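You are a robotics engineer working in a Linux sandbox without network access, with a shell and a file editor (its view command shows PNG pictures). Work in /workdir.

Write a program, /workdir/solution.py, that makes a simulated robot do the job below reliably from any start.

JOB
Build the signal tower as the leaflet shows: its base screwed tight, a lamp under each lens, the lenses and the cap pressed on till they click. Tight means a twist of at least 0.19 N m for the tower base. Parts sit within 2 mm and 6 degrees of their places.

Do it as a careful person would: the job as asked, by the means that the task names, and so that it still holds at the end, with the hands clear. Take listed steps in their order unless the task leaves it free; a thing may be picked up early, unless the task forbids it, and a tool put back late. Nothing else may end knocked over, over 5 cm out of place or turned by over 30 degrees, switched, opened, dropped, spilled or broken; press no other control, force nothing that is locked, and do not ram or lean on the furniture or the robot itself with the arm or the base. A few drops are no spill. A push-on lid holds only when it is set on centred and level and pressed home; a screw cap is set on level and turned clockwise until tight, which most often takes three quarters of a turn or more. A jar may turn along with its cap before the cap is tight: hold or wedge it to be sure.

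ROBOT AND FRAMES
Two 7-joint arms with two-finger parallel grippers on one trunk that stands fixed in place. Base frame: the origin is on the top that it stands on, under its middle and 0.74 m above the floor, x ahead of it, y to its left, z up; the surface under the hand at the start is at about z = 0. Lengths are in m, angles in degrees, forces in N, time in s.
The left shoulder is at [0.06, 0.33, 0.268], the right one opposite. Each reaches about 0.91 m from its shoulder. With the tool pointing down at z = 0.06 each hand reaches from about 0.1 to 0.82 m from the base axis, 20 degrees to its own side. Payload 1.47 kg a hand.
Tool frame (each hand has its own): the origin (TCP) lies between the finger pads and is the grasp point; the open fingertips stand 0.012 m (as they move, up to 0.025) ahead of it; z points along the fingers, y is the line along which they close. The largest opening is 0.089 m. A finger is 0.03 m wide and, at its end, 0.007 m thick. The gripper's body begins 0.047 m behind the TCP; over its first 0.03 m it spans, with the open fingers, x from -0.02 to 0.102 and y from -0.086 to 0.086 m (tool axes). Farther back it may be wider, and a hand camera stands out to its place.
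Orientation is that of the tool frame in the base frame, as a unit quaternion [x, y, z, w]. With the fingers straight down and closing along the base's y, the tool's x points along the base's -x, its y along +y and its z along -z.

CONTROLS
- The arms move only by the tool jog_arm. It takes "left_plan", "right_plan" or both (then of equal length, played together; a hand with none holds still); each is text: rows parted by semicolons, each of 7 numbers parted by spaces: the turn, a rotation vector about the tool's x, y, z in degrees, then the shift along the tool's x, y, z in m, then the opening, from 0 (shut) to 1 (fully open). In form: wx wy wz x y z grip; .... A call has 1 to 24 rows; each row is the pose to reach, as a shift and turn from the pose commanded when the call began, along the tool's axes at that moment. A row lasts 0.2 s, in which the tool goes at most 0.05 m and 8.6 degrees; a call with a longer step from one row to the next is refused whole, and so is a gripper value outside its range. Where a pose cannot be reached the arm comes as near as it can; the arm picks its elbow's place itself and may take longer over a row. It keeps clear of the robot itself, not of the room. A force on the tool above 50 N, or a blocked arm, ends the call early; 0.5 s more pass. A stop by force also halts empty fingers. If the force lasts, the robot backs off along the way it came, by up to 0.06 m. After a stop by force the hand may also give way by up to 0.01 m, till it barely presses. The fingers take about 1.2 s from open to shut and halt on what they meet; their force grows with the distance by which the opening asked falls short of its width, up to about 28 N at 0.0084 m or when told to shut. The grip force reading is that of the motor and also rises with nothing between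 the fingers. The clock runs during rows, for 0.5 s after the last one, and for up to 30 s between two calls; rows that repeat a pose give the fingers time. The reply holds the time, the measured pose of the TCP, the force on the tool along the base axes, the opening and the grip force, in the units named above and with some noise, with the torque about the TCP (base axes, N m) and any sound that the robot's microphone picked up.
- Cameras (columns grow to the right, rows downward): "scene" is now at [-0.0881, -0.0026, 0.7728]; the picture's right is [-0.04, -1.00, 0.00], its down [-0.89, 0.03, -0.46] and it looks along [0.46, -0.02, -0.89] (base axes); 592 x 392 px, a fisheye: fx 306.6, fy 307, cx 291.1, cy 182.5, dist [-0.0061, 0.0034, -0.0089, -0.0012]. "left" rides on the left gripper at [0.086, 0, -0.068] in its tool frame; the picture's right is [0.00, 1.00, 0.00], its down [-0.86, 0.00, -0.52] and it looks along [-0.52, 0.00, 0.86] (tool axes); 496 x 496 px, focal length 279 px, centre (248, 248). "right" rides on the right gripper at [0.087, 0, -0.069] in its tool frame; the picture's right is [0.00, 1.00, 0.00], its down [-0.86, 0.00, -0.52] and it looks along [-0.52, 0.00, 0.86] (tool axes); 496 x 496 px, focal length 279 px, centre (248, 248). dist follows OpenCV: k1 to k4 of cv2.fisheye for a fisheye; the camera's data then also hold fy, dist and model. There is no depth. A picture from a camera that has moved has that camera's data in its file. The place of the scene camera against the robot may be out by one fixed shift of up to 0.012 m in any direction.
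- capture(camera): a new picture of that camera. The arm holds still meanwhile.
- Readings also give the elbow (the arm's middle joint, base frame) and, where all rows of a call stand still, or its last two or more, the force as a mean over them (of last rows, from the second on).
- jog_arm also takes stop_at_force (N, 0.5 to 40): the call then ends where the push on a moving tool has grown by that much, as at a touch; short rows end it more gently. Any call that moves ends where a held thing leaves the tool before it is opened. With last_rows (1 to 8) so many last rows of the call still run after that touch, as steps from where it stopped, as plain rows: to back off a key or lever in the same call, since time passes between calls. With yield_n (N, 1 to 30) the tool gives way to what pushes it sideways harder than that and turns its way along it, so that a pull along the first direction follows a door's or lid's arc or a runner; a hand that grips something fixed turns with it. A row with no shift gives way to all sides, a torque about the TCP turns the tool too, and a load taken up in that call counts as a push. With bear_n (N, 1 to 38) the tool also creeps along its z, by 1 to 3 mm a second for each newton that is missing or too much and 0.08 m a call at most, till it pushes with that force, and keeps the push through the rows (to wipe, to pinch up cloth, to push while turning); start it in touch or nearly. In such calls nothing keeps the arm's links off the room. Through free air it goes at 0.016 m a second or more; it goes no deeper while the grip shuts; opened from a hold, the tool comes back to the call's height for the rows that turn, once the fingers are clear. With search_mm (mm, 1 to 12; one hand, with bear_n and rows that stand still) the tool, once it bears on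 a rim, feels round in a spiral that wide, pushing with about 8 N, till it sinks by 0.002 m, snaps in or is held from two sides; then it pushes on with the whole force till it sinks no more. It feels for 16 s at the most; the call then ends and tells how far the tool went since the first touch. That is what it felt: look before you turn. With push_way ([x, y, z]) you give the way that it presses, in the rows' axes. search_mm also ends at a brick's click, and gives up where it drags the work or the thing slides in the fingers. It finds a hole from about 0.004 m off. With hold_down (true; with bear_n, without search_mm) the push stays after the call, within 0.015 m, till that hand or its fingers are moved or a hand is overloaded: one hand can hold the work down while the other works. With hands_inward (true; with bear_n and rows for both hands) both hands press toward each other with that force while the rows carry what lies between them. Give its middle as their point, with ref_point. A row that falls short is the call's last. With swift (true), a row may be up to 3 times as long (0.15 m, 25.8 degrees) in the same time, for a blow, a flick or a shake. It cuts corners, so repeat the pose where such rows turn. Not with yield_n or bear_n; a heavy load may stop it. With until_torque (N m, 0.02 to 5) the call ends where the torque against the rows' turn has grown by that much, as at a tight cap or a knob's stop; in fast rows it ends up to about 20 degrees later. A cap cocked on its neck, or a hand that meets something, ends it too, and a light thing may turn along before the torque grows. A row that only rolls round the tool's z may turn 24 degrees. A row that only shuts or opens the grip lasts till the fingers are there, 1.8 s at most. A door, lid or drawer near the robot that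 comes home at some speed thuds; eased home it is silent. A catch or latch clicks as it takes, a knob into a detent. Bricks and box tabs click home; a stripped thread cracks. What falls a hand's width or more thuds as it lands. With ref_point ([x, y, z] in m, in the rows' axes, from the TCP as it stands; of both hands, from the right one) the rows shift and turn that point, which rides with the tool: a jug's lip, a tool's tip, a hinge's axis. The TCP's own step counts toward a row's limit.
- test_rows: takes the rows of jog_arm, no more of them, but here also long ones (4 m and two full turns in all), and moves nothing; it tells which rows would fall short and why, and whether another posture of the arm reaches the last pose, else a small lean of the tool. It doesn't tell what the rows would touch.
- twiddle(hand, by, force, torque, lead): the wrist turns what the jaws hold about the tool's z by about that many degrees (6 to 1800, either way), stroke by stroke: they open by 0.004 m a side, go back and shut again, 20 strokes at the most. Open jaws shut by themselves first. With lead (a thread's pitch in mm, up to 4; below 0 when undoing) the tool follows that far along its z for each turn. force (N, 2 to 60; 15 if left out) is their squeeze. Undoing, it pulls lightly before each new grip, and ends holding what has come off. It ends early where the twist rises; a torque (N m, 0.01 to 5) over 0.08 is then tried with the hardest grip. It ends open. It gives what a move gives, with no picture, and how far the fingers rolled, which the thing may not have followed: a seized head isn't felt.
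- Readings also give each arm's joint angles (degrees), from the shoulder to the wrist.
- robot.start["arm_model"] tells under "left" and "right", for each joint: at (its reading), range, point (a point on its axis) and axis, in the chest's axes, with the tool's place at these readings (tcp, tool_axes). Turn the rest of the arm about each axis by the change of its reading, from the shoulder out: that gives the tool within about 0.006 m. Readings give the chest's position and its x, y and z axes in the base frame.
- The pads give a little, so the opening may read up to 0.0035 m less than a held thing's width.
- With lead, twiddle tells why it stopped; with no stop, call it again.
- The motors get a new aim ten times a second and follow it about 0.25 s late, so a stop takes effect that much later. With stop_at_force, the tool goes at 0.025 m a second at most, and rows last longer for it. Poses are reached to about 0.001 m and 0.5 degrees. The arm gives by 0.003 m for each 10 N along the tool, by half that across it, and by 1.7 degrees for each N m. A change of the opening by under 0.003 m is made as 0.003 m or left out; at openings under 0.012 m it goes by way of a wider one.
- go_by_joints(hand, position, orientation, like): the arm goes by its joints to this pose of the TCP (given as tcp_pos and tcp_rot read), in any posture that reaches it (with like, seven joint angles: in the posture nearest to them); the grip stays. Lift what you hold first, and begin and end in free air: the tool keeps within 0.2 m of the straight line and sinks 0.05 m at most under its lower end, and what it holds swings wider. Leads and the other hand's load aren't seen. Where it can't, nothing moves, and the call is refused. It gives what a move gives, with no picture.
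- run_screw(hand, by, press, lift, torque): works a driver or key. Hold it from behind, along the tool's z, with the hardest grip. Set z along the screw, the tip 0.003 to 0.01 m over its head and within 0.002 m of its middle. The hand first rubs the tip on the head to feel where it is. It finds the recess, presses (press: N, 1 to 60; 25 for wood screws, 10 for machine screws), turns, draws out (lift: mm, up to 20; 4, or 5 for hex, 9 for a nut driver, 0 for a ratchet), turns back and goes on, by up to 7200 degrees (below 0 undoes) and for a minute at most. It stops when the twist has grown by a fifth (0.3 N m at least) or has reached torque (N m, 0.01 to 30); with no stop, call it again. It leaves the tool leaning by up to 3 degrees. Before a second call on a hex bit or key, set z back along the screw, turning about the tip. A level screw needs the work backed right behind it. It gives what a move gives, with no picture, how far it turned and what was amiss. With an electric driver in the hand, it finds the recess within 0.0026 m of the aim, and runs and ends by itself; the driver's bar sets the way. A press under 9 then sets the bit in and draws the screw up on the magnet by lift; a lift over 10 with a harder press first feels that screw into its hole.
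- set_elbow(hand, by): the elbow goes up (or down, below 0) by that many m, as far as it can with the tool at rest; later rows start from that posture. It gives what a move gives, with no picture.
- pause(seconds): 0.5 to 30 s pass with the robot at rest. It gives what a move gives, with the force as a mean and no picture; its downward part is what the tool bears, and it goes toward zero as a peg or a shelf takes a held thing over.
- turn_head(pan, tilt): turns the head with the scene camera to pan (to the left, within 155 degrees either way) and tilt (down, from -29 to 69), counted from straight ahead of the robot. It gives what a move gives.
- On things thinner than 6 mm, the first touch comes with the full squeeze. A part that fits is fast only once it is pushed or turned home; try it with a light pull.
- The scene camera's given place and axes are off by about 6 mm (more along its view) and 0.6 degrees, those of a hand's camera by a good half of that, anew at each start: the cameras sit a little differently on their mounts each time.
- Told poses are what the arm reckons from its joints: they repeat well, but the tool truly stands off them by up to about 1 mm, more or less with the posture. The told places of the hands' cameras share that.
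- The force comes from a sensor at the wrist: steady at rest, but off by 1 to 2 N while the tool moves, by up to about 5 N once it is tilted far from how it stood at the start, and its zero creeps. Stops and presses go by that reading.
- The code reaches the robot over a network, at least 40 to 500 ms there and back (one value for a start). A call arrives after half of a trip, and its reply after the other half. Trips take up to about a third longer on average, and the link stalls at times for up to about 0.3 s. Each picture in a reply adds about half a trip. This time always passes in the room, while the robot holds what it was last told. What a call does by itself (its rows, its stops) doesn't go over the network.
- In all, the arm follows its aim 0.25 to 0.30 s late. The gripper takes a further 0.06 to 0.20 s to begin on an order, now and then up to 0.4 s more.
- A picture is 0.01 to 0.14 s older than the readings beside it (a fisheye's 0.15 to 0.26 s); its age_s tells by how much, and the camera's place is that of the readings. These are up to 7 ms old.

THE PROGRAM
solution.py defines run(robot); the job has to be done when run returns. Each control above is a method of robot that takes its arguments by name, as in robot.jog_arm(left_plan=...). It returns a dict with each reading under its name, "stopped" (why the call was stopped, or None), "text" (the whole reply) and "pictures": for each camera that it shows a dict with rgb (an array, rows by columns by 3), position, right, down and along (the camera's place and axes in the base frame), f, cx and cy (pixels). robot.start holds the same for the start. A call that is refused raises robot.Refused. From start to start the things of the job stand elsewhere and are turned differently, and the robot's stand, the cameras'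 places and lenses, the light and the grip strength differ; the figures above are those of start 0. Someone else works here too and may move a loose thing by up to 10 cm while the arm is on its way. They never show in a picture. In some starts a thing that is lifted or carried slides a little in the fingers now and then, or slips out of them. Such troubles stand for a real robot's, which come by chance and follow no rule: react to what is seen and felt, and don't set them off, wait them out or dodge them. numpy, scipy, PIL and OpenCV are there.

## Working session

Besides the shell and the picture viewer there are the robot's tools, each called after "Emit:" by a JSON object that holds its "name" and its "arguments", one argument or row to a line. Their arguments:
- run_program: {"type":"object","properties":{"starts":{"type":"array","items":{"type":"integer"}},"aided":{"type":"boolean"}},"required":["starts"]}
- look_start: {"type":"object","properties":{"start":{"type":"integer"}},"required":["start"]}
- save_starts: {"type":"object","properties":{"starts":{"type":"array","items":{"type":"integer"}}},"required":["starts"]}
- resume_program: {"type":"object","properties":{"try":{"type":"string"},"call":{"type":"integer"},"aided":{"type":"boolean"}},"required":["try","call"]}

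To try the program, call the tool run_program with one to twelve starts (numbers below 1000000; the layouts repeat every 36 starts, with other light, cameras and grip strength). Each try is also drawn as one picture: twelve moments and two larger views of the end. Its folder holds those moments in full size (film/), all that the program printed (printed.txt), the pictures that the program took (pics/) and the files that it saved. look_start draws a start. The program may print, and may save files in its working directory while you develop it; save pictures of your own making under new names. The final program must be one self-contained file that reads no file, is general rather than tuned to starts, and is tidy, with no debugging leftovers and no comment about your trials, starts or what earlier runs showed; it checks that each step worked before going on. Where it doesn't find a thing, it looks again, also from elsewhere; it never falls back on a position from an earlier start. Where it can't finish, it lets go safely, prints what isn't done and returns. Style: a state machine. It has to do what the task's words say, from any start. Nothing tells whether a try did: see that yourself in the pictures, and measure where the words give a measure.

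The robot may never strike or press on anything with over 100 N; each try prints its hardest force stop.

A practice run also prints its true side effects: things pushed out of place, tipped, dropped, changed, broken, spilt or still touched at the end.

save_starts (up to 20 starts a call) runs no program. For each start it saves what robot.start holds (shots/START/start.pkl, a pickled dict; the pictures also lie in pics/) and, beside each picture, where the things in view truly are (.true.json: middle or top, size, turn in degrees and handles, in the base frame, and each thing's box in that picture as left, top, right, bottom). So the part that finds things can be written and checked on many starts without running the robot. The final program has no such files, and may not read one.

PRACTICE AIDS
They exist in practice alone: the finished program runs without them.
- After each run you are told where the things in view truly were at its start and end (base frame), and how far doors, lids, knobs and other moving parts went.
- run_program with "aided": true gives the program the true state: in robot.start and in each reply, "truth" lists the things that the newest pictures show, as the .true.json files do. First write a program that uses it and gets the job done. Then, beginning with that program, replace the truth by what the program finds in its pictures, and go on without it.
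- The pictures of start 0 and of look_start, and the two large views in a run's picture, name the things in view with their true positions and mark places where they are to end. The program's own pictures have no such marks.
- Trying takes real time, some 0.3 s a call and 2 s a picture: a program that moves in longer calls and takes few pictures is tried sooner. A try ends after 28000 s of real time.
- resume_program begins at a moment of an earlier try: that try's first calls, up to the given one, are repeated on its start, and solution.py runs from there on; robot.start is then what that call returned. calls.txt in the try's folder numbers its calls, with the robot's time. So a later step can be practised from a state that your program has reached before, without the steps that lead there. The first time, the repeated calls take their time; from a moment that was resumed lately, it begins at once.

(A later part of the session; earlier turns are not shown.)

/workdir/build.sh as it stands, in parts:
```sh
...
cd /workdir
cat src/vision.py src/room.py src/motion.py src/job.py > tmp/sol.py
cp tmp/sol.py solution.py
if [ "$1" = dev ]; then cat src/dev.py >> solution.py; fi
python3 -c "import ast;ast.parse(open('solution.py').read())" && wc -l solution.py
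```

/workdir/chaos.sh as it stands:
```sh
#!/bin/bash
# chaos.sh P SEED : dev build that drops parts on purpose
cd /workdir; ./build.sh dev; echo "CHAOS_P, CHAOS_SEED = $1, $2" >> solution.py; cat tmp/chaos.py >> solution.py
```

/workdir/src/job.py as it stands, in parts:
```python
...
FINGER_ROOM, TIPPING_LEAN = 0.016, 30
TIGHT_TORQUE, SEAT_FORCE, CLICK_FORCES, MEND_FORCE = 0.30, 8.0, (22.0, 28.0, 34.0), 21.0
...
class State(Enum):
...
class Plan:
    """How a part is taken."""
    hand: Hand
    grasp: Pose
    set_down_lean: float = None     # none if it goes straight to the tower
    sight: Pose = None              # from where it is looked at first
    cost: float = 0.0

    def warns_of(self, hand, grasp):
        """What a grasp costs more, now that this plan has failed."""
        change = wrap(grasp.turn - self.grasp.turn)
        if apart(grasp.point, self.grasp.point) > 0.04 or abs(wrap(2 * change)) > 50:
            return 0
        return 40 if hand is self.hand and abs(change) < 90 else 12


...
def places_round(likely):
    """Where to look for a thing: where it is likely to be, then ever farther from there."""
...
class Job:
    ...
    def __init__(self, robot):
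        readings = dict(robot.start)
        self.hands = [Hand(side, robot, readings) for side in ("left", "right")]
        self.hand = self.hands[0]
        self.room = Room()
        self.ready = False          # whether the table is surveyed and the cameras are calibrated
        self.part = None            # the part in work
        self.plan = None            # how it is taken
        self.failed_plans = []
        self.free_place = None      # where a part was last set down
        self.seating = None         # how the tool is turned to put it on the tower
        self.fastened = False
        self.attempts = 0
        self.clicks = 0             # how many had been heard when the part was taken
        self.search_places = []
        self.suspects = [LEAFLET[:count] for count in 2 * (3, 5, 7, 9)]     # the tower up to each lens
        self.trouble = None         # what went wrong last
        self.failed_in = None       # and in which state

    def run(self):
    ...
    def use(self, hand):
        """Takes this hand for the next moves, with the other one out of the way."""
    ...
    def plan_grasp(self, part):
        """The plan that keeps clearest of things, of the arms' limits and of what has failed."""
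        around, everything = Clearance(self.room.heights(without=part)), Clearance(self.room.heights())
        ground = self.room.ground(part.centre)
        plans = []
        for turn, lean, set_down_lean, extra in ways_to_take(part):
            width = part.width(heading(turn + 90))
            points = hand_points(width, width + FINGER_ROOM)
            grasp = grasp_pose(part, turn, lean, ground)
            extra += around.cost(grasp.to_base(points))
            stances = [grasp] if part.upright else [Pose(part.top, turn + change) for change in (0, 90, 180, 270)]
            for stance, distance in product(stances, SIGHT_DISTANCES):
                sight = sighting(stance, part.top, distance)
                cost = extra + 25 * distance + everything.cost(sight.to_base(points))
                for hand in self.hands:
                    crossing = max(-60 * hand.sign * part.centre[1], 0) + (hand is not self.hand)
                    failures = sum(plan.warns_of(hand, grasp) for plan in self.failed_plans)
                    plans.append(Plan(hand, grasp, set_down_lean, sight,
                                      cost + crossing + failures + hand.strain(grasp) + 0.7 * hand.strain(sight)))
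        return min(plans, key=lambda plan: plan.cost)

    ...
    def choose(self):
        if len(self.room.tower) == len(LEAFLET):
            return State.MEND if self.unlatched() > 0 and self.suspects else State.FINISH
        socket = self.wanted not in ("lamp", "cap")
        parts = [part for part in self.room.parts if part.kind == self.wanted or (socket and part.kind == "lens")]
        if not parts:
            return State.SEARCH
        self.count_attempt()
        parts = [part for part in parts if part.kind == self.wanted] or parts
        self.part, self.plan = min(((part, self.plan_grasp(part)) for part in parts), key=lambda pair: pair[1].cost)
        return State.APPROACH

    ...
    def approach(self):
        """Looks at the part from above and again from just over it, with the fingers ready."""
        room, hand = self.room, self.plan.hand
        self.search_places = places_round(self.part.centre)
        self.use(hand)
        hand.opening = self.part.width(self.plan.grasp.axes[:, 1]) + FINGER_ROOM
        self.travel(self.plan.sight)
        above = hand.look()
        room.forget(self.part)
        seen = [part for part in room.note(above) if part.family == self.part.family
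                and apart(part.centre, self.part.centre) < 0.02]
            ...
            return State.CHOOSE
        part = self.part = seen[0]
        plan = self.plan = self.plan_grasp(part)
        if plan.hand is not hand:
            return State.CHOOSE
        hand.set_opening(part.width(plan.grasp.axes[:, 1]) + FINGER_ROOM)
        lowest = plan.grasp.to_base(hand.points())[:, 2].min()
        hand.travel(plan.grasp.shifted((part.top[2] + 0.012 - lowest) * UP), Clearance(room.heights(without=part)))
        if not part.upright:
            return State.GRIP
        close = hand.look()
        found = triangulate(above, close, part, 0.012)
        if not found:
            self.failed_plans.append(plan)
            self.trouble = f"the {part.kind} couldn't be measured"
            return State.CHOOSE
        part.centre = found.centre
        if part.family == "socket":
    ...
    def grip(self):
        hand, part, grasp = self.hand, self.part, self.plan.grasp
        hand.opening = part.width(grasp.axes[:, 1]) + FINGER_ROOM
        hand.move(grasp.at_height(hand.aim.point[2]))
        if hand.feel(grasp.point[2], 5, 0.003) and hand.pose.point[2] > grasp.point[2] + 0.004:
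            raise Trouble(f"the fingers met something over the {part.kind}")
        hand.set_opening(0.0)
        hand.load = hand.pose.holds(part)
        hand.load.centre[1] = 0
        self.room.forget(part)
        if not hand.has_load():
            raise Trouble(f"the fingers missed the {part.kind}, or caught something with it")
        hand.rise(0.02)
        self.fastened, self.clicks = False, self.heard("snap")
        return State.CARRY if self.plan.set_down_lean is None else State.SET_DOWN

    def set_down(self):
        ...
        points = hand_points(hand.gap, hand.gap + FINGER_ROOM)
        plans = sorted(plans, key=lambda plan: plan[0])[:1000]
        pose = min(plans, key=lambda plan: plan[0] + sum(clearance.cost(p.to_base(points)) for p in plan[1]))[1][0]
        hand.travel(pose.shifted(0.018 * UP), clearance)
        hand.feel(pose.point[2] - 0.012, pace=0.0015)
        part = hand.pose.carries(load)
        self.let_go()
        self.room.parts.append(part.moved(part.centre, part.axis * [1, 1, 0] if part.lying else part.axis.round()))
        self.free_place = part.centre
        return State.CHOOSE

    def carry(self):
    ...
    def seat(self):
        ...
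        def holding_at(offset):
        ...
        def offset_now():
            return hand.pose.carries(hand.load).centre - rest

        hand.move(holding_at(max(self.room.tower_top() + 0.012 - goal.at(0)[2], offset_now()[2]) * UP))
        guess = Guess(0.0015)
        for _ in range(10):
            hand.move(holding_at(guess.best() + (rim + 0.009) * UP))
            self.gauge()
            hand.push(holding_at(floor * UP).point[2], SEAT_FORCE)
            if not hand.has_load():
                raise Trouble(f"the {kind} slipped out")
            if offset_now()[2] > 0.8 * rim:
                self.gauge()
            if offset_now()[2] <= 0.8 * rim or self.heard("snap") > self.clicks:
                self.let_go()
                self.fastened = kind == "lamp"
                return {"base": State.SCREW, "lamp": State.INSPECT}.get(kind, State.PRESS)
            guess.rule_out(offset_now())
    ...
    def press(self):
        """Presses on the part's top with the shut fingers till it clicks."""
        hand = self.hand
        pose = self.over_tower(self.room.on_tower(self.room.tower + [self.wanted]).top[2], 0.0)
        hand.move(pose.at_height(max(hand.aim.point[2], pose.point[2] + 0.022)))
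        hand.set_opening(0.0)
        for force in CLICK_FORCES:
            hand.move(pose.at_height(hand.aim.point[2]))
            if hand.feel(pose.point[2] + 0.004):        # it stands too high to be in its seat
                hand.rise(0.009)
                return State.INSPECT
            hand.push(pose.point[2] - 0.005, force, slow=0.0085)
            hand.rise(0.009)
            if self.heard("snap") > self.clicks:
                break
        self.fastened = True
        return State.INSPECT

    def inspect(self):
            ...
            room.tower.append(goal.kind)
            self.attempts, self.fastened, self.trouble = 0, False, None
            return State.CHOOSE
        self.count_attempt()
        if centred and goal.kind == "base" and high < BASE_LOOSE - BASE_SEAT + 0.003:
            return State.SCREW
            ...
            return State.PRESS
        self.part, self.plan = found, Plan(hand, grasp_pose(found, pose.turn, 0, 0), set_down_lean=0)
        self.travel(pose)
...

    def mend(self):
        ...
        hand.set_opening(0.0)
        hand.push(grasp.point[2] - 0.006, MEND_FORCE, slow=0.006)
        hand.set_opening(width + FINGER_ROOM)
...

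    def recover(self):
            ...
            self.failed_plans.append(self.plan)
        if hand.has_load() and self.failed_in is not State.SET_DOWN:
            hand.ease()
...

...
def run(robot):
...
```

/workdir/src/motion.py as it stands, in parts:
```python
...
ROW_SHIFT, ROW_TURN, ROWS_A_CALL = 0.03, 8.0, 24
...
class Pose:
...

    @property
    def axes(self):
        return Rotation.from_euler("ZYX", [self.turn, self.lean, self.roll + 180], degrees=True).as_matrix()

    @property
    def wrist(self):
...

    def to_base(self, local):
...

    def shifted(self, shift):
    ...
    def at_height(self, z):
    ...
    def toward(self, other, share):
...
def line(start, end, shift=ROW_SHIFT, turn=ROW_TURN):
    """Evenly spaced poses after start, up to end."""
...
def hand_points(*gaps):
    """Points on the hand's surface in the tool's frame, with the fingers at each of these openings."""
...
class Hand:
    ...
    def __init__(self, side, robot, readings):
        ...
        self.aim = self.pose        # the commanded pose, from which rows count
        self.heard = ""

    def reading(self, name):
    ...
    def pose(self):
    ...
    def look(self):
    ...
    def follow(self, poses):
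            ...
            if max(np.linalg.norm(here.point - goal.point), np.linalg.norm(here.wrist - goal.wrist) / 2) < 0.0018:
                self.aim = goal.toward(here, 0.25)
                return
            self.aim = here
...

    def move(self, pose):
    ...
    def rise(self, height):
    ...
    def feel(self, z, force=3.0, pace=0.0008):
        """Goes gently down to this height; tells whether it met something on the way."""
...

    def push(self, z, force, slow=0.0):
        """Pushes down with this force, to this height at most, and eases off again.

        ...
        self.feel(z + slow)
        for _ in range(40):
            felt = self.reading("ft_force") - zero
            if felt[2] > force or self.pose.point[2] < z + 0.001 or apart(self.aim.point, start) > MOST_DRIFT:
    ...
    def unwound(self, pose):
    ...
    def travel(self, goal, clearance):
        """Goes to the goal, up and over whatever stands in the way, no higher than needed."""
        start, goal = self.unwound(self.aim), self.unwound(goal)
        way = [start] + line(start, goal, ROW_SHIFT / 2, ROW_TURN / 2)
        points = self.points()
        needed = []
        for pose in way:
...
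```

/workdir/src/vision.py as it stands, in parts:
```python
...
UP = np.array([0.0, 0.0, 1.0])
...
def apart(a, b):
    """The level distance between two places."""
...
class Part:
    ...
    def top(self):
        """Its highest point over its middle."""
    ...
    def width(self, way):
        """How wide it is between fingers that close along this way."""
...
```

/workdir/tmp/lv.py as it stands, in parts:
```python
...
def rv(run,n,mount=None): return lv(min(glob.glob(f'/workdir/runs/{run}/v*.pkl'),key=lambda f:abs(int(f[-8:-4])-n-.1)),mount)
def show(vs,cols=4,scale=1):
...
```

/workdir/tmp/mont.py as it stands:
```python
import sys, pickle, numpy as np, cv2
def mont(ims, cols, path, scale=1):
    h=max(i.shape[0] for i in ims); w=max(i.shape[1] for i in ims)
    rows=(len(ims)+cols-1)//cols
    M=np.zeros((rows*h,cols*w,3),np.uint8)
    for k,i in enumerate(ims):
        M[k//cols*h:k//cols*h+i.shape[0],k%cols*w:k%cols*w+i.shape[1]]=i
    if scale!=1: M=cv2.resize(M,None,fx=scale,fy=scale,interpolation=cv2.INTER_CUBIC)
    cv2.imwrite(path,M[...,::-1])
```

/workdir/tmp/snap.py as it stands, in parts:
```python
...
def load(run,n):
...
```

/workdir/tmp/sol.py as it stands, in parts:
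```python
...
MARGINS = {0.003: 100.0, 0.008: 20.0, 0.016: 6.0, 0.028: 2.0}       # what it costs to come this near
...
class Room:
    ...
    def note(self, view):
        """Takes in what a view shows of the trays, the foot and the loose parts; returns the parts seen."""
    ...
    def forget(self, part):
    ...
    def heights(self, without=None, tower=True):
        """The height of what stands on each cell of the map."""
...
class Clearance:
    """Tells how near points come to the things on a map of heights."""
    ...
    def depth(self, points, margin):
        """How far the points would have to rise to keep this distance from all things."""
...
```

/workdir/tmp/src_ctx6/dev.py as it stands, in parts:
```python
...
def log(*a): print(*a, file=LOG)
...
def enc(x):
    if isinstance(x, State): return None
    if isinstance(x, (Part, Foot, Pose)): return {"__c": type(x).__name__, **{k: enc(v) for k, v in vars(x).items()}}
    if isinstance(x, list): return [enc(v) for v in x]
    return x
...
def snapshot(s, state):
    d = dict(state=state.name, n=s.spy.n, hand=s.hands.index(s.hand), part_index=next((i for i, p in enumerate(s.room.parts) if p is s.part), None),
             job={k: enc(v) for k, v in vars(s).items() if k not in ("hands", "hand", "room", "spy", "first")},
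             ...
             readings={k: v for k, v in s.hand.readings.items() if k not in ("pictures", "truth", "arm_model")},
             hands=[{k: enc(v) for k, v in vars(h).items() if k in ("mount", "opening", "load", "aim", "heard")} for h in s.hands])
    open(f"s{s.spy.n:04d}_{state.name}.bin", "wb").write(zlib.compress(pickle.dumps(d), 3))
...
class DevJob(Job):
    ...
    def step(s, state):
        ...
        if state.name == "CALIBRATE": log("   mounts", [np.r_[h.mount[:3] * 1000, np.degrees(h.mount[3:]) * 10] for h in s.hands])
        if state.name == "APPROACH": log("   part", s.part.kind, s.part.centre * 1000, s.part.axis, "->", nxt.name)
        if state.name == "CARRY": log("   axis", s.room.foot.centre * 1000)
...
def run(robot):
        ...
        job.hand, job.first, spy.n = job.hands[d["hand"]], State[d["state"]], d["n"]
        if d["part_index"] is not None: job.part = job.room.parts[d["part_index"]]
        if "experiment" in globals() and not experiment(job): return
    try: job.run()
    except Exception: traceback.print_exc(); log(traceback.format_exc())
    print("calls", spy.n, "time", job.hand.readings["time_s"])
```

```bash
cd /workdir && cat > tmp/ed.py <<'E'
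def edit(p, pairs):
    s=open(p).read()
    for a,b in pairs:
        assert s.count(a)==1,(p,s.count(a),a)
        s=s.replace(a,b)
    open(p,'w').write(s)
def between(p,a,b,new):
    s=open(p).read(); assert s.count(a)==1,(s.count(a),a); i=s.index(a); j=s.index(b,i); open(p,'w').write(s[:i]+new+s[j:])
E
PYTHONPATH=tmp python3 - <<'E'
from ed import *
m='src/motion.py'; p='src/job.py'
between(m,'    def push(','        for _ in range(40):','''    def push(self, z, force):
        """Pushes down with this force, to this height at most, and eases off again.

        It goes step by step and gives way to the side, so a chamfer can guide it and the tower isn't levered.
        """
        start = self.aim.point
''')
edit(m,[('felt = self.reading("ft_force") - zero','felt = self.reading("ft_force") - self.free_force'),
('''                self.aim = goal.toward(here, 0.25)
''','''                self.aim, self.free_force = goal.toward(here, 0.25), self.reading("ft_force")
'''),
('''        self.heard = ""
''','''        self.free_force = self.reading("ft_force")      # what it read when it last stood in free air
        self.heard = ""
''')])
edit(p,[('''    """How a part is taken."""
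    hand: Hand
''','''    """How a part is taken."""
    part: Part
    hand: Hand
'''),
('''    def warns_of(''','''    @property
    def opening(self):
        return self.part.width(self.grasp.axes[:, 1]) + FINGER_ROOM

    def warns_of('''),
('''        self.part = None            # the part in work
        self.plan = None            # how it is taken
''','''        self.plan = None            # for the part in work
'''),
("plans.append(Plan(hand, grasp,","plans.append(Plan(part, hand, grasp,"),
('''        self.part, self.plan = min(((part, self.plan_grasp(part)) for part in parts), key=lambda pair: pair[1].cost)
''','''        self.plan = min(map(self.plan_grasp, parts), key=lambda plan: plan.cost)
'''),
('''        hand, part, grasp = self.hand, self.part, self.plan.grasp
        hand.opening = part.width(grasp.axes[:, 1]) + FINGER_ROOM
''','''        hand, part, grasp = self.hand, self.plan.part, self.plan.grasp
        hand.opening = self.plan.opening
'''),
('''        self.part, self.plan = found, Plan(hand, grasp_pose''','''        self.plan = Plan(found, hand, grasp_pose'''),
('''        self.free_place = part.centre
        return State.CHOOSE
''','''        self.free_place = part.centre
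        return State.INSPECT if self.trouble else State.CHOOSE
'''),
("self.failed_in is not State.SET_DOWN:","self.failed_in not in (State.SET_DOWN, State.RECOVER):"),
('''            hand.push(holding_at(floor * UP).point[2], SEAT_FORCE)
''','''            lowest = holding_at(floor * UP).point[2]
            hand.feel(lowest)
            hand.push(lowest, SEAT_FORCE)
'''),
('''            hand.move(pose.at_height(hand.aim.point[2]))
            if hand.feel(pose.point[2] + 0.004):        # it stands too high to be in its seat
                hand.rise(0.009)
                return State.INSPECT
            hand.push(pose.point[2] - 0.005, force, slow=0.0085)
''','''            hand.move(pose.shifted(0.012 * UP))
            if hand.feel(pose.point[2] + 0.0035):       # it stands too high to be in its seat
                hand.rise(0.009)
                return State.INSPECT
            hand.push(pose.point[2] - 0.005, force)
'''),
("MEND_FORCE, slow=0.006)","MEND_FORCE)"),
])
between(p,'        room, hand = self.room, self.plan.hand','        if not part.upright:\n            return State.GRIP','''        room, hand, expected = self.room, self.plan.hand, self.plan.part
        self.search_places = places_round(expected.centre)
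        self.use(hand)
        hand.opening = self.plan.opening
        self.travel(self.plan.sight)
        above = hand.look()
        room.forget(expected)
        part = next((part for part in room.note(above)
                     if part.family == expected.family and apart(part.centre, expected.centre) < 0.02), None)
        if not part:
            return State.CHOOSE
        plan = self.plan = self.plan_grasp(part)
        if plan.hand is not hand:
            return State.CHOOSE
        hand.opening = plan.opening
        lowest = plan.grasp.to_base(hand_points(plan.opening))[:, 2].min()
        hand.travel(plan.grasp.shifted((part.top[2] + 0.012 - lowest) * UP), Clearance(room.heights(without=part)))
''')
edit('src/dev.py',[('''    if isinstance(x, State): return None
    if isinstance(x, (Part, Foot, Pose)):''','''    if isinstance(x, State): return None
    if isinstance(x, Hand): return x.side
    if isinstance(x, (Part, Foot, Pose, Plan)):'''),
("if p is s.part), None)","if s.plan and p is s.plan.part), None)"),
('"aim", "heard")','"aim", "heard", "free_force")'),
('''log("   part", s.part.kind, s.part.centre * 1000, s.part.axis, "->", nxt.name)''','''log("   part", s.plan.part.kind, s.plan.part.centre * 1000, s.plan.part.axis, f"cost {s.plan.cost:.0f} lean {s.plan.grasp.lean} down {s.plan.set_down_lean} ->", nxt.name)'''),
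('''        if d["part_index"] is not None: job.part = job.room.parts[d["part_index"]]
''','''        if d["part_index"] is not None: job.plan.part = job.room.parts[d["part_index"]]
        for plan in [job.plan] * bool(job.plan) + job.failed_plans: plan.hand = job.hands[plan.hand == "right"]
''')])
edit('tmp/snap.py',[('''    if d["part_index"] is not None: job.part = job.room.parts[d["part_index"]]
''','''    if d["part_index"] is not None: job.part = job.room.parts[d["part_index"]]
    if job.plan:
        if d["part_index"] is not None: job.plan.part = job.part
        for plan in [job.plan] + job.failed_plans: plan.hand = job.hands[plan.hand == "right"]
''')])
E
./build.sh dev; cd tmp; cat > t28.py <<'E'
from lv import *
import snap,os,time
from multiprocessing import Pool
def one(run):
    out=[]; t=time.process_time()
    for f in sorted(glob.glob(f'/workdir/runs/{run}/s*_GRIP.bin')):
        job=snap.load(run,int(os.path.basename(f)[1:5]))
        if not hasattr(job,'part'): continue
        p=job.plan_grasp(job.part); pts=hand_points(p.opening); C=Clearance(job.room.heights(without=job.part))
        over=p.grasp.shifted((job.part.top[2]+.012-p.grasp.to_base(pts)[:,2].min())*UP)
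        d=C.depth(over.to_base(pts),.003); e=Clearance(job.room.heights()).depth(p.sight.to_base(pts),.003)
        out.append(f"{p.cost:.0f}"+(f"[{job.part.kind} over {d*1000:.0f} sight {e*1000:.0f} #{f[-13:-9]}]" if max(d,e)>0 or p.cost>60 else ""))
    return run[4:]+" "+" ".join(out)+f" cpu {time.process_time()-t:.0f}"
if __name__=='__main__':
    with Pool(2) as p:
        for r in p.imap(one,sys.argv[1:]): print(r,flush=True)
E
export OMP_NUM_THREADS=1; python3 t28.py $(ls ../runs | grep -E "^03[67]_")
```

```text
1849 solution.py
start47 5 4 4 8 7 3 3 31 3 5 23 cpu 9
start53 5 12 3 3 9 3 8 3 8 11 cpu 8
start54 8 11 5 4 4 3 3 3 4 3 cpu 8
start55 25 5 3 3 7 4 17 5 5 11 cpu 7
start56 5 cpu 1
start57 5 4 5 8 3 6 3 3 8 5 cpu 8
start59 9 8 5 13 4 7 3 6 4 87[cap over -23 sight -62 #0369] cpu 9
start60 15 6 5 5 15 12 3 5 4 6 cpu 8
start62 8 12 3 6 4 5 5 cpu 6
start63 14 cpu 1
start64 15 5 6 12 5 6 5 8 3 7 cpu 8
start65 38 6 5 8 4 4 3 3 4 5 cpu 8
start37 3 4 3 3 5 3 3 4 8 8 cpu 9
start49 52 7 8 10 7 8 3 5 8 4 cpu 7
start56 5 4 11 3 4 3 3 5 4 28 cpu 8
start61 13 4 9 6 3 9 4 5 10 67[cap over -23 sight -63 #0373] cpu 8
start62 8 3 3 12 4 15 5 5 8 5 cpu 8
start63 14 3 7 5 8 4 4 3 3 5 cpu 8
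start66 26 3 3 3 4 5 4 3 3 21 cpu 8
start67 18 12 7 5 5 5 3 5 8 10 cpu 9
start69 13 6 12 8 9 3 3 3 8 30 cpu 9
start70 9 9 5 3 9 7 3 3 4 6 cpu 9
```

```bash
cd /workdir && PYTHONPATH=tmp python3 - <<'E'
from ed import *
edit('src/motion.py',[('''        """Goes to the goal, up and over whatever stands in the way, no higher than needed."""
        start, goal = self.unwound(self.aim), self.unwound(goal)
        way = [start] + line(start, goal, ROW_SHIFT / 2, ROW_TURN / 2)
        points = self.points()
''','''        """Goes to the goal, up and over whatever stands in the way; it stays above what stands there."""
        points = self.points()
        goal = goal.shifted(np.clip(clearance.depth(goal.to_base(points), min(MARGINS)), 0, 0.2) * UP)
        start, goal = self.unwound(self.aim), self.unwound(goal)
        way = [start] + line(start, goal, ROW_SHIFT / 2, ROW_TURN / 2)
''')])
E
./chaos.sh 0.45 0; cat tmp/ev.sh; cat tmp/lg.sh
```

```text
1850 solution.py
#!/bin/bash
# ev.sh run : key events
for r in "$@"; do echo "=== $r"; grep -E "HELD|TROUBLE|heard|Traceback|Error|REFUSED|out of reach|== (RECOVER|SEARCH|EXAMINE|PUT_DOWN|TURN_OVER|FINISH)|slip|slid|left the|leant|MEND" /workdir/runs/$r/log.txt | sed -E 's/ jog (.) r[0-9]+ .*(F\[[^]]*\]).*(heard[^]]*)\]/ \1 \2 \3/; s/look (left|right).*HELD true-believed ([^]]*\] tilt [0-9]+).*/\1 HELD \2/; s/  +/ /g' | cut -c1-${W:-140}; done
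#!/bin/bash
# lg.sh run from to : compact log between calls
awk -v a=$2 -v b=$3 '{ if (match($0,/#[0-9]+/)) n=substr($0,RSTART+1,RLENGTH-1)+0; if (n>=a && n<=b) print }' /workdir/runs/$1/log.txt | sed -e "s/\[\"stopped in row \([0-9]*\) ([a-z]* hand): the force on the tool changed by as much as was asked[^\"]*\"/[stop\1/" -e "s/{'stop_at_force': /{/" -e 's/  */ /g' | cut -c1-${4:-200}
```

Emit:
{"name": "run_program", "arguments": {
  "starts": [0,1,3,5,6,7],
  "aided": true
}}

```text
start 0: the program ran to its end; ended at 1513 s after 650 calls; force stops 0; side effects: none; picture: runs/041_start0/film.png
truly, at the start (base frame, m): weighted tower foot middle [0.337, -0.044, 0.017], turned -162.0 degrees; plug-in lamp middle [0.237, 0.108, 0.02], turned -90.0 degrees; plug-in lamp middle [0.279, 0.094, 0.02], turned -110.0 degrees; plug-in lamp middle [0.421, 0.224, 0.02], turned 151.0 degrees; plug-in lamp middle [0.293, 0.216, 0.02], turned 57.0 degrees; tower base middle [0.233, 0.191, 0.024], turned -155.0 degrees; green lens middle [0.414, -0.286, 0.022], turned 57.0 degrees; blue lens middle [0.25, -0.229, 0.026], turned 90.0 degrees; orange lens middle [0.321, -0.251, 0.026], turned 10.0 degrees; red lens middle [0.25, -0.311, 0.026], turned 90.0 degrees; tower cap middle [0.344, 0.105, 0.016], turned -103.0 degrees; signal tower leaflet middle [0.564, -0.045, 0.133], turned -90.0 degrees; box of wood screws middle [0.733, 0.076, 0.17], turned -91.0 degrees; lamp tray middle [0.321, 0.15, 0.007], turned -90.0 degrees; lens tray middle [0.291, -0.27, 0.006], turned -90.0 degrees; box of terminals middle [0.748, -0.219, 0.215], turned -90.0 degrees
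truly, at the end (base frame, m): weighted tower foot middle [0.336, -0.043, 0.017], turned -165.0 degrees; plug-in lamp middle [0.327, -0.046, 0.183], turned -16.0 degrees; tower base middle [0.336, -0.043, 0.04], turned 168.0 degrees; green lens middle [0.336, -0.043, 0.076], turned -37.0 degrees; blue lens middle [0.336, -0.043, 0.114], turned 158.0 degrees; orange lens middle [0.336, -0.043, 0.152], turned 19.0 degrees; red lens middle [0.25, -0.311, 0.026], turned 90.0 degrees; tower cap middle [0.343, 0.105, 0.016], turned -103.0 degrees; orange work t-shirt middle [0.273, 0.469, 0.04], its own corners (two of the hem, then the upper outer ends) [[0.151, 0.472, 0.002], [0.282, 0.481, 0.002], [0.175, 0.356, 0.009], [0.187, 0.533, 0.001]], the middle of its top edge [0.388, 0.443, 0.005], 14% lying open; lens tray middle [0.291, -0.27, 0.006], turned -90.0 degrees; lamp tray middle [0.321, 0.15, 0.007], turned -90.0 degrees
#86 CARRY 1: CHAOS dropped lamp at [294. 159.  60.]
#141 SEAT 2: CHAOS dropped green at [316. -56. 128.]
#235 CARRY 3: CHAOS dropped lamp at [254.  66.  86.]
#348 CARRY 6: CHAOS dropped orange at [ 314. -230.   75.]
#435 GRIP 7: the fingers missed the lamp, or caught something with it
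#512 SEAT 7: CHAOS dropped lamp at [337. -42. 211.]
#523 INSPECT 7: the tower's top doesn't look as it should
#533 INSPECT 7: the tower's top doesn't look as it should
#543 INSPECT 7: the tower's top doesn't look as it should
#553 INSPECT 7: the tower's top doesn't look as it should
#563 INSPECT 7: the tower's top doesn't look as it should
#573 INSPECT 7: the tower's top doesn't look as it should
#583 INSPECT 7: the tower's top doesn't look as it should
#594 INSPECT 7: the tower's top doesn't look as it should
#605 INSPECT 7: the tower's top doesn't look as it should
#615 INSPECT 7: the tower's top doesn't look as it should
#625 INSPECT 7: the tower's top doesn't look as it should
#636 INSPECT 7: the tower's top doesn't look as it should
#647 INSPECT 7: the tower's top doesn't look as it should
Not done: lamp, red, cap (the tower's top doesn't look as it should).
calls 650 time 1512.4

start 1: the program ran to its end; ended at 1472 s after 699 calls; force stops 0; side effects: none; picture: runs/041_start1/film.png
truly, at the start (base frame, m): weighted tower foot middle [0.222, -0.068, 0.017], turned 62.0 degrees; plug-in lamp middle [0.208, 0.115, 0.02], turned -90.0 degrees; plug-in lamp middle [0.349, 0.108, 0.02], turned -90.0 degrees; plug-in lamp middle [0.405, 0.108, 0.02], turned -90.0 degrees; tower base middle [0.242, 0.175, 0.024], turned 7.0 degrees; green lens middle [0.332, -0.311, 0.026], turned 90.0 degrees; blue lens middle [0.25, -0.229, 0.026], turned 90.0 degrees; orange lens middle [0.431, -0.339, 0.022], turned -156.0 degrees; red lens middle [0.25, -0.311, 0.026], turned 90.0 degrees; tower cap middle [0.423, 0.265, 0.01], turned -104.0 degrees; signal tower leaflet middle [0.561, -0.06, 0.133], turned -90.0 degrees; lamp tray middle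 [0.321, 0.15, 0.007], turned -90.0 degrees; box of wood screws middle [0.733, 0.076, 0.17], turned -91.0 degrees; box of terminals middle [0.748, -0.219, 0.215], turned -90.0 degrees; lens tray middle [0.291, -0.27, 0.006], turned -90.0 degrees; box of terminals middle [0.748, -0.217, 0.165], turned -91.0 degrees
truly, at the end (base frame, m): weighted tower foot middle [0.221, -0.068, 0.017], turned 62.0 degrees; plug-in lamp middle [0.222, -0.068, 0.18], turned -12.0 degrees; tower base middle [0.221, -0.068, 0.04], turned -45.0 degrees; green lens middle [0.221, -0.068, 0.076], turned -75.0 degrees; blue lens middle [0.221, -0.068, 0.114], turned 86.0 degrees; orange lens middle [0.221, -0.068, 0.152], turned -104.0 degrees; red lens middle [-0.065, -0.082, 0.022], turned 111.0 degrees; tower cap middle [0.423, 0.265, 0.01], turned -104.0 degrees; orange work t-shirt middle [0.273, 0.469, 0.04], its own corners (two of the hem, then the upper outer ends) [[0.151, 0.472, 0.002], [0.282, 0.481, 0.002], [0.175, 0.356, 0.009], [0.187, 0.533, 0.001]], the middle of its top edge [0.388, 0.443, 0.005], 14% lying open; lens tray middle [0.291, -0.27, 0.006], turned -90.0 degrees; lamp tray middle [0.319, 0.156, 0.007], turned -91.0 degrees
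#49 CARRY 0: CHAOS dropped base at [235. 123.  77.]
#154 CARRY 2: CHAOS dropped green at [ 207. -168.  112.]
#323 CARRY 4: CHAOS dropped blue at [ 183. -131.  167.]
#415 CARRY 5: CHAOS dropped lamp at [173. -12. 174.]
#462 CARRY 6: CHAOS dropped orange at [ 430. -340.   48.]
#553 CARRY 7: CHAOS dropped lamp at [338.  -2.  82.]
#635 CARRY 8: CHAOS dropped red at [ 200. -190.  176.]
Not done: red, cap (no red was found).
calls 699 time 1472.4

start 3: the program ran to its end; ended at 1046 s after 499 calls; force stops 0; side effects: none; picture: runs/041_start3/film.png
truly, at the start (base frame, m): weighted tower foot middle [0.25, -0.013, 0.017], turned -98.0 degrees; plug-in lamp middle [0.383, 0.198, 0.02], turned -52.0 degrees; plug-in lamp middle [0.385, 0.243, 0.02], turned -101.0 degrees; plug-in lamp middle [0.26, 0.18, 0.02], turned 47.0 degrees; plug-in lamp middle [0.377, 0.297, 0.016], turned 133.0 degrees; tower base middle [0.266, 0.236, 0.024], turned 90.0 degrees; green lens middle [0.43, -0.251, 0.022], turned 86.0 degrees; blue lens middle [0.25, -0.179, 0.026], turned 90.0 degrees; orange lens middle [0.343, -0.265, 0.026], turned 163.0 degrees; red lens middle [0.25, -0.261, 0.026], turned 90.0 degrees; tower cap middle [0.306, 0.311, 0.01], turned 174.0 degrees; signal tower leaflet middle [0.569, -0.073, 0.133], turned -90.0 degrees; lamp tray middle [0.321, 0.2, 0.007], turned -90.0 degrees; lens tray middle [0.291, -0.22, 0.006], turned -90.0 degrees; box of terminals middle [0.748, -0.169, 0.215], turned -90.0 degrees; box of crimp lugs middle [0.738, -0.015, 0.2], turned -91.0 degrees
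truly, at the end (base frame, m): weighted tower foot middle [0.25, -0.013, 0.017], turned -98.0 degrees; tower base middle [0.25, -0.013, 0.04], turned 96.0 degrees; green lens middle [0.25, -0.013, 0.076], turned 73.0 degrees; blue lens middle [0.25, -0.013, 0.114], turned 51.0 degrees; orange lens middle [0.25, -0.013, 0.152], turned -167.0 degrees; red lens middle [0.25, -0.013, 0.191], turned 111.0 degrees; tower cap middle [0.25, -0.013, 0.217], turned -177.0 degrees; orange work t-shirt middle [0.273, 0.519, 0.04], its own corners (two of the hem, then the upper outer ends) [[0.151, 0.522, 0.002], [0.282, 0.531, 0.002], [0.175, 0.406, 0.009], [0.187, 0.583, 0.001]], the middle of its top edge [0.388, 0.493, 0.005], 14% lying open; lens tray middle [0.291, -0.22, 0.006], turned -90.0 degrees; lamp tray middle [0.321, 0.2, 0.007], turned -90.0 degrees
#184 CARRY 4: CHAOS dropped blue at [ 242. -129.  122.]
#404 CARRY 8: CHAOS dropped red at [216. -69. 256.]
The tower is built.
calls 499 time 1045.8

start 5: the program ran to its end; ended at 1632 s after 730 calls; force stops 0; side effects: none; picture: runs/041_start5/film.png
truly, at the start (base frame, m): weighted tower foot middle [0.343, -0.016, 0.017], turned 141.0 degrees; plug-in lamp middle [0.209, 0.161, 0.02], turned 123.0 degrees; plug-in lamp middle [0.364, 0.227, 0.02], turned -35.0 degrees; plug-in lamp middle [0.426, 0.261, 0.02], turned 178.0 degrees; plug-in lamp middle [0.405, 0.158, 0.02], turned -90.0 degrees; tower base middle [0.238, 0.249, 0.024], turned -65.0 degrees; green lens middle [0.332, -0.261, 0.026], turned 90.0 degrees; blue lens middle [0.243, -0.196, 0.026], turned 0.0 degrees; orange lens middle [0.483, -0.275, 0.022], turned 103.0 degrees; red lens middle [0.235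, -0.267, 0.026], turned -26.0 degrees; tower cap middle [0.405, 0.311, 0.01], turned 96.0 degrees; signal tower leaflet middle [0.57, 0.011, 0.133], turned -90.0 degrees; lamp tray middle [0.321, 0.2, 0.007], turned -90.0 degrees; box of wood screws middle [0.733, 0.126, 0.17], turned -91.0 degrees; lens tray middle [0.291, -0.22, 0.006], turned -90.0 degrees; box of terminals middle [0.748, 0.265, 0.165], turned -89.0 degrees
truly, at the end (base frame, m): weighted tower foot middle [0.343, -0.015, 0.017], turned 141.0 degrees; tower base middle [0.343, -0.015, 0.04], turned -37.0 degrees; green lens middle [0.343, -0.015, 0.076], turned 110.0 degrees; blue lens middle [0.343, -0.015, 0.114], turned -7.0 degrees; orange lens middle [0.343, -0.015, 0.152], turned 83.0 degrees; red lens middle [0.343, -0.015, 0.191], turned 5.0 degrees; tower cap middle [0.343, -0.015, 0.217], turned 116.0 degrees; orange work t-shirt middle [0.273, 0.519, 0.04], its own corners (two of the hem, then the upper outer ends) [[0.151, 0.522, 0.002], [0.282, 0.531, 0.002], [0.175, 0.406, 0.009], [0.188, 0.583, 0.001]], the middle of its top edge [0.388, 0.493, 0.005], 14% lying open; lens tray middle [0.29, -0.22, 0.006], turned -90.0 degrees; lamp tray middle [0.319, 0.196, 0.007], turned -89.0 degrees
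#49 CARRY 0: CHAOS dropped base at [264. 144.  91.]
#67 GRIP 0: the fingers missed the base, or caught something with it
#85 GRIP 0: the fingers missed the base, or caught something with it
#159 CARRY 1: CHAOS dropped lamp at [310.  98.  79.]
#245 CARRY 3: CHAOS dropped lamp at [231. 111.  80.]
#293 SEAT 4: CHAOS dropped blue at [341. -15. 166.]
#379 CARRY 5: CHAOS dropped lamp at [310. 328.  53.]
#462 CARRY 6: CHAOS dropped orange at [278. -50. 206.]
#555 GRIP 7: the fingers met something over the lamp
#606 CARRY 7: CHAOS dropped lamp at [224.  50. 116.]
The tower is built.
calls 730 time 1631.4

start 6: the program ran to its end; ended at 703 s after 338 calls; force stops 0; side effects: none; picture: runs/041_start6/film.png
truly, at the start (base frame, m): weighted tower foot middle [0.215, 0.008, 0.017], turned 79.0 degrees; plug-in lamp middle [0.232, 0.204, 0.02], turned 89.0 degrees; plug-in lamp middle [0.319, 0.17, 0.02], turned 115.0 degrees; plug-in lamp middle [0.36, 0.31, 0.016], turned -82.0 degrees; plug-in lamp middle [0.343, 0.232, 0.02], turned -123.0 degrees; tower base middle [0.268, 0.257, 0.024], turned -109.0 degrees; green lens middle [0.415, -0.221, 0.022], turned -160.0 degrees; blue lens middle [0.25, -0.179, 0.026], turned 90.0 degrees; orange lens middle [0.332, -0.179, 0.026], turned 90.0 degrees; red lens middle [0.291, -0.254, 0.026], turned -29.0 degrees; tower cap middle [0.399, 0.251, 0.014], turned 91.0 degrees; box of terminals middle [0.748, 0.265, 0.165], turned -89.0 degrees; box of crimp lugs middle [0.738, 0.417, 0.16], turned -91.0 degrees; lamp tray middle [0.321, 0.2, 0.007], turned -90.0 degrees; signal tower leaflet middle [0.564, 0.002, 0.133], turned -91.0 degrees; box of wood screws middle [0.733, 0.126, 0.17],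 turned -91.0 degrees
truly, at the end (base frame, m): weighted tower foot middle [0.215, 0.008, 0.017], turned 79.0 degrees; plug-in lamp middle [0.31, 0.199, 0.013], turned 86.0 degrees; plug-in lamp middle [0.213, 0.006, 0.067], turned 99.0 degrees; plug-in lamp middle [0.36, 0.31, 0.016], turned -82.0 degrees; plug-in lamp middle [0.343, 0.232, 0.02], turned -123.0 degrees; tower base middle [0.215, 0.008, 0.04], turned -171.0 degrees; green lens middle [0.205, -0.006, 0.075], turned -61.0 degrees; blue lens middle [0.25, -0.179, 0.026], turned 90.0 degrees; orange lens middle [0.332, -0.179, 0.026], turned 90.0 degrees; red lens middle [0.291, -0.254, 0.026], turned -29.0 degrees; tower cap middle [0.399, 0.251, 0.014], turned 91.0 degrees; orange work t-shirt middle [0.273, 0.519, 0.04], its own corners (two of the hem, then the upper outer ends) [[0.151, 0.522, 0.002], [0.282, 0.531, 0.002], [0.175, 0.406, 0.009], [0.187, 0.583, 0.001]], the middle of its top edge [0.388, 0.493, 0.005], 14% lying open; lens tray middle [0.291, -0.22, 0.006], turned -90.0 degrees; lamp tray middle [0.321, 0.2, 0.007], turned -90.0 degrees
#119 CARRY 2: CHAOS dropped green at [ 393. -207.   88.]
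#157 INSPECT 2: the tower's top doesn't look as it should
#168 INSPECT 2: the tower's top doesn't look as it should
#178 INSPECT 2: the tower's top doesn't look as it should
#189 INSPECT 2: the tower's top doesn't look as it should
#200 INSPECT 2: the tower's top doesn't look as it should
#211 INSPECT 2: the tower's top doesn't look as it should
#221 INSPECT 2: the tower's top doesn't look as it should
#231 INSPECT 2: the tower's top doesn't look as it should
#241 INSPECT 2: the tower's top doesn't look as it should
#252 INSPECT 2: the tower's top doesn't look as it should
#262 INSPECT 2: the tower's top doesn't look as it should
#272 INSPECT 2: the tower's top doesn't look as it should
#283 INSPECT 2: the tower's top doesn't look as it should
#293 INSPECT 2: the tower's top doesn't look as it should
#304 INSPECT 2: the tower's top doesn't look as it should
#314 INSPECT 2: the tower's top doesn't look as it should
#324 INSPECT 2: the tower's top doesn't look as it should
#335 INSPECT 2: the tower's top doesn't look as it should
Not done: green, lamp, blue, lamp, orange, lamp, red, cap (the tower's top doesn't look as it should).
calls 338 time 702.7

start 7: the program ran to its end; ended at 1476 s after 707 calls; force stops 0; side effects: none; picture: runs/041_start7/film.png
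truly, at the start (base frame, m): weighted tower foot middle [0.216, 0.0, 0.017], turned 166.0 degrees; plug-in lamp middle [0.254, 0.188, 0.02], turned -93.0 degrees; plug-in lamp middle [0.308, 0.177, 0.02], turned -37.0 degrees; plug-in lamp middle [0.407, 0.292, 0.016], turned 98.0 degrees; plug-in lamp middle [0.415, 0.233, 0.02], turned -111.0 degrees; tower base middle [0.143, 0.232, 0.02], turned -92.0 degrees; green lens middle [0.431, -0.286, 0.022], turned -83.0 degrees; blue lens middle [0.25, -0.179, 0.026], turned 90.0 degrees; orange lens middle [0.332, -0.179, 0.026], turned 90.0 degrees; red lens middle [0.25, -0.261, 0.026], turned 90.0 degrees; tower cap middle [0.403, 0.162, 0.016], turned -4.0 degrees; signal tower leaflet middle [0.561, -0.01, 0.133], turned -90.0 degrees; lens tray middle [0.291, -0.22, 0.006], turned -90.0 degrees; lamp tray middle [0.321, 0.2, 0.007], turned -90.0 degrees; box of terminals middle [0.748, -0.169, 0.215], turned -90.0 degrees; box of crimp lugs middle [0.738, -0.015, 0.2], turned -91.0 degrees
truly, at the end (base frame, m): weighted tower foot middle [0.216, 0.0, 0.017], turned 166.0 degrees; plug-in lamp middle [0.216, 0.0, 0.189], turned 69.0 degrees; plug-in lamp middle [0.215, -0.001, 0.142], turned -111.0 degrees; tower base middle [0.216, 0.0, 0.04], turned -98.0 degrees; green lens middle [0.216, 0.0, 0.076], turned -125.0 degrees; blue lens middle [0.216, 0.0, 0.114], turned 178.0 degrees; orange lens middle [0.216, 0.0, 0.152], turned 103.0 degrees; red lens middle [0.25, -0.261, 0.026], turned 90.0 degrees; tower cap middle [0.403, 0.162, 0.016], turned -4.0 degrees; orange work t-shirt middle [0.273, 0.519, 0.04], its own corners (two of the hem, then the upper outer ends) [[0.151, 0.522, 0.002],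 [0.282, 0.531, 0.002], [0.175, 0.406, 0.009], [0.187, 0.583, 0.001]], the middle of its top edge [0.388, 0.493, 0.005], 14% lying open; lens tray middle [0.291, -0.22, 0.006], turned -90.0 degrees; lamp tray middle [0.321, 0.2, 0.007], turned -90.0 degrees
#91 CARRY 1: CHAOS dropped lamp at [307. 177.  44.]
#141 CARRY 2: CHAOS dropped green at [ 389. -250.   59.]
#239 SEAT 4: CHAOS dropped blue at [217.  -0. 167.]
#281 CARRY 5: CHAOS dropped lamp at [177.  63. 164.]
#326 CARRY 6: CHAOS dropped orange at [ 314. -166.   72.]
#398 SEAT 7: CHAOS dropped lamp at [222. -29. 232.]
#502 SEAT 7: the lamp doesn't go on
#538 INSPECT 7: the tower's top doesn't look as it should
#548 INSPECT 7: the tower's top doesn't look as it should
#559 INSPECT 7: the tower's top doesn't look as it should
#569 INSPECT 7: the tower's top doesn't look as it should
#579 INSPECT 7: the tower's top doesn't look as it should
#589 INSPECT 7: the tower's top doesn't look as it should
#599 INSPECT 7: the tower's top doesn't look as it should
#610 INSPECT 7: the tower's top doesn't look as it should
#620 INSPECT 7: the tower's top doesn't look as it should
#631 INSPECT 7: the tower's top doesn't look as it should
#641 INSPECT 7: the tower's top doesn't look as it should
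#652 INSPECT 7: the tower's top doesn't look as it should
#662 INSPECT 7: the tower's top doesn't look as it should
#672 INSPECT 7: the tower's top doesn't look as it should
#683 INSPECT 7: the tower's top doesn't look as it should
#694 INSPECT 7: the tower's top doesn't look as it should
#704 INSPECT 7: the tower's top doesn't look as it should
Not done: lamp, red, cap (the tower's top doesn't look as it should).
calls 707 time 1475.8
```

```bash
cd /workdir/tmp && python3 - <<'E'
from lv import *
show([rv('041_start0',516),rv('041_start0',518),rv('041_start6',127),rv('041_start6',131),rv('041_start6',135),rv('041_start6',150),rv('041_start7',405),rv('041_start7',533)],4,0.8)
E
cd ..; tmp/lg.sh 041_start6 104 157 210
```

```text
 #104 t283 jog l r5 p[213.3 7.8 138.9] y-40 l-0 F[ 0.3 0.4 -0.3] Tz-0.01 g74.8 
 #105 look left foot[215, 8, 17]y79 lamp[215, 8, 66] base[215, 8, 40]
 #106 t285 jog l r7 p[156.9 55.5 143.8] y-40 l-0 F[ 0.2 0.3 -0.1] Tz-0.01 g74.8 [53, -31, 18, 159, 11, 51, 21] 
 #107 look left foot[215, 8, 17]y79 lamp[215, 8, 66] base[215, 8, 40]
 found ('lamp', array([213.5, 7.7, 65.9])) axis [213.5 7.7 0. ] -> CHOOSE
== CHOOSE green #107
== APPROACH green #107
 #108 t292 jog l r19 p[299.3 400. 340. ] y0 l-0 F[0.1 0.3 0. ] Tz-0.01 g74.8 [22, -51, -23, 135, -18, 94, 7] 
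 #109 t295 jog r r13 p[ 379.5 -291. 106.9] y60 l-0 F[-0.3 -0.2 0.4] Tz-0.01 g66.0 [33, -19, -28, 156, -13, 41, -43] 
 #110 look right
 #111 t301 jog r r7 p[ 416.3 -220.5 76.6] y60 l-0 F[-0.4 -0.3 0.4] Tz-0.01 g66.0 [41, -3, -24, 148, -2, 34, -41] 
 #112 look right
 part green [ 416. -221.2 21.8] [0. 0. 1.] cost 8 lean 0 down None -> GRIP
 cpu 3.7
== GRIP green #112
 #113 t303 jog r r3 p[ 416.5 -220.5 76.8] y60 l-0 F[-0.4 -0.2 0.3] Tz-0.01 g66.0 
 #114 t306 jog r r14 {5} p[ 416.2 -220.9 36.9] y60 l0 F[-0.5 -0.3 0.3] Tz-0.01 g66.0 [41, 5, -23, 149, 4, 26, -46] 
 #115 t308 jog r r1 p[ 416.3 -220.1 37. ] y60 l-0 F[-0.5 -0.3 0.7] Tz-0.02 g49.2 
 #116 t309 jog r r3 p[ 416. -221.2 57. ] y60 l-0 F[-0.3 -0.2 0. ] Tz-0.01 g49.2 
== CARRY green #116
 #117 t311 jog r r2 p[ 393.2 -205.6 103.5] y60 l-0 F[-0.5 0. -0.1] Tz-0.02 g49.2 
 #118 t312 jog r r1 p[ 393.4 -205.5 103.5] y60 l-0 F[-0.4 -0.2 0.4] Tz-0.02 g61.6 
 #119 t314 jog r r1 p[ 393.4 -205.5 103.4] y60 l-0 F[-0.6 -0.2 0.3] Tz-0.02 g0.0 
!! TROUBLE CHAOS dropped green at [ 393. -207. 88.]
== RECOVER green #119
 #120 t315 jog r r3 p[ 393. -204.7 103.7] y60 l-0 F[-0.5 -0.3 0.2] Tz-0.02 g0.0 
 #121 t317 jog r r1 p[ 393.1 -204.7 103.6] y60 l-0 F[-0.5 -0.2 0.2] Tz-0.01 g16.0 
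 #122 t319 jog r r9 p[ 379.2 -205.7 360. ] y60 l-0 F[-0.4 0. 0.5] Tz-0.02 g16.0 [44, -28, -17, 120, -8, 86, -31] 
 #123 t321 go_ r r1 p[ 299.7 -400.3 339.9] y0 l-0 F[-0.2 -0.4 0.2] Tz-0.01 g16.0 [23, -51, -23, 135, -18, 94, 6] 
== INSPECT green #123
 #124 t326 jog r r20 p[214.4 8.4 155.6] y0 l-0 F[-0.4 0.1 0.4] Tz-0.02 g75.2 [38, -15, 28, 144, 9, 50, 58] 
 #125 look right foot[215, 8, 17]y79 lamp[215, 8, 66]
 #126 t329 jog r r7 p[140.1 8. 160. ] y0 l-0 F[-0.3 0. 0.4] Tz-0.01 g75.2 [43, -22, 32, 147, 15, 52, 65] 
 #127 look right foot[215, 8, 17]y79 lamp[215, 8, 66]
 found ('lamp', array([215.9, 7.1, 66.8])) axis [213.5 7.7 0. ] -> CHOOSE
== CHOOSE green #127
== SEARCH green #127
 #128 t334 jog r r16 p[ 342.9 -219. 305.1] y15 l-8 F[-0.7 -0.7 0.2] Tz-0.01 g75.2 [32, -42, -7, 141, -7, 73, 13] 
 #129 look right
 parts [('cap', [394, 252, 14], 'U', 0.96), ('lamp', [355, 311, 16], 'U', 0.97), ('lamp', [231, 203, 20], 'U', 0.98), ('lamp', [342, 232, 20], 'U', 0.98), ('orange', [333, -180, 26], 'U', 0.97), ('red', [292, -
== CHOOSE green #129
== APPROACH green #129
 #130 t339 jog r r11 p[ 350.3 -159.9 106. ] y-40 l-0 F[-0.4 -0.2 0.3] Tz-0.01 g66.4 [24, -14, 7, 154, 2, 40, 68] 
 #131 look right
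 #132 t342 jog r r7 p[ 407.2 -206.9 75.9] y-40 l-0 F[-0.2 0.1 0.3] Tz-0.01 g66.4 [18, -3, 2, 149, 0, 34, 60] 
 #133 look right
 part green [ 407.3 -206.4 24.2] [0. 0. 1.] cost 7 lean 0 down None -> GRIP
== GRIP green #133
 #134 t345 jog r r3 p[ 407.2 -206.9 76.1] y-40 l-0 F[-0.1 -0.1 0.3] Tz-0.01 g66.4 
 #135 t348 jog r r13 {5} p[ 408. -206.6 39.4] y-40 l-0 F[-0.3 -0.2 0.5] Tz-0.01 g66.4 [18, 4, 2, 150, -1, 27, 60] 
 #136 t350 jog r r1 p[ 407.9 -206.9 39.8] y-40 l0 F[ 0.3 -0.4 2.7] Tz-0.02 g50.0 
 #137 t351 jog r r3 p[ 407.7 -206. 59.3] y-40 l0 F[-0.1 0.1 0. ] Tz-0.01 g50.0 
== CARRY green #137
 #138 t355 jog r r16 p[169.3 -49.1 144.5] y50 l0 F[ 0.1 -0.4 0. ] Tz-0.01 g50.0 [55, -28, 14, 157, 8, 50, 12] 
 #139 look right foot[215, 8, 17]y79 lamp[215, 8, 66] HELD true-believed [-5.7 -0.2 -4. ] tilt 16
 axis [215.5 7.4 0. ]
== SEAT green #139
 #140 t358 jog r r5 p[217.1 7.8 144. ] y50 l0 F[ 0. -0.3 0.1] Tz0.00 g50.0 
 #141 t359 jog r r4 p[216.8 8.3 107.3] y50 l-0 F[-0.3 0.1 -0.2] Tz-0.01 g50.0 
 #142 look right HELD true-believed [-5. -0.1 -4.9] tilt 16
 #143 t361 jog r r3 {3.0} p[216.8 8.6 109.4] y50 l-0 F[-0.2 -0.3 -0.2] Tz-0.01 g50.0 
 #144 t362 jog r r3 p[217.8 9.5 109.1] y50 l-0 F[-0.1 -0.1 -0.3] Tz-0.01 g50.0 
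 #145 t364 jog r r1 p[216.5 9.5 109.1] y50 l-0 F[-0.3 -0.2 0.2] Tz-0.01 g66.0 
 #146 t365 jog r r3 p[217.1 8.7 134. ] y50 l-0 F[-0.2 -0.2 0. ] Tz-0.01 g66.0 
== PRESS green #146
 #147 t366 jog r r3 p[215.7 7.9 144.9] y50 l-0 F[-0.1 -0.2 0.2] Tz-0.01 g66.0 
 #148 t368 jog r r1 p[215.7 7.9 144.7] y50 l-0 F[-0.1 -0.1 -0.1] Tz-0.02 g0.0 
 #149 t370 jog r r3 p[215.8 7.4 134.2] y50 l0 F[-0.2 -0.2 0.2] Tz-0.01 g0.0 
 #150 t373 jog r r11 {3.0} p[216.1 8. 127.7] y50 l0 F[-0.5 0. 0.7] Tz-0.01 g0.0 [51, -10, 14, 146, 4, 44, 13] [stop11]
 #151 t374 jog r r3 p[215.6 7.5 136.6] y50 l-0 F[-0.2 -0.2 0.3] Tz-0.01 g0.0 
== INSPECT green #151
 #152 t376 jog r r5 p[215.1 7. 154.5] y50 l-0 F[-0.2 -0.2 0.2] Tz-0.01 g74.8 
 #153 look right foot[215, 8, 17]y79 lamp[213, 6, 67]T10 green[205, -6, 75]T25
 #154 t378 jog r r7 p[168.1 -49.3 159.7] y50 l-0 F[-0.4 -0.3 0.3] Tz-0.01 g74.8 [54, -30, 15, 156, 9, 54, 12] 
 #155 look right foot[215, 8, 17]y79 lamp[213, 6, 67]T10 green[205, -6, 75]T25
 #156 t381 jog r r9 p[189.2 -39.1 305.6] y60 l-8 F[-0.8 0.2 0. ] Tz-0.03 g74.8 [55, -39, 9, 140, 6, 71, 0] 
 #157 look right foot[215, 8, 17]y79 lamp[213, 6, 67]T10 green[205, -6, 75]T25
!! TROUBLE the tower's top doesn't look as it should
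== RECOVER green #157
```

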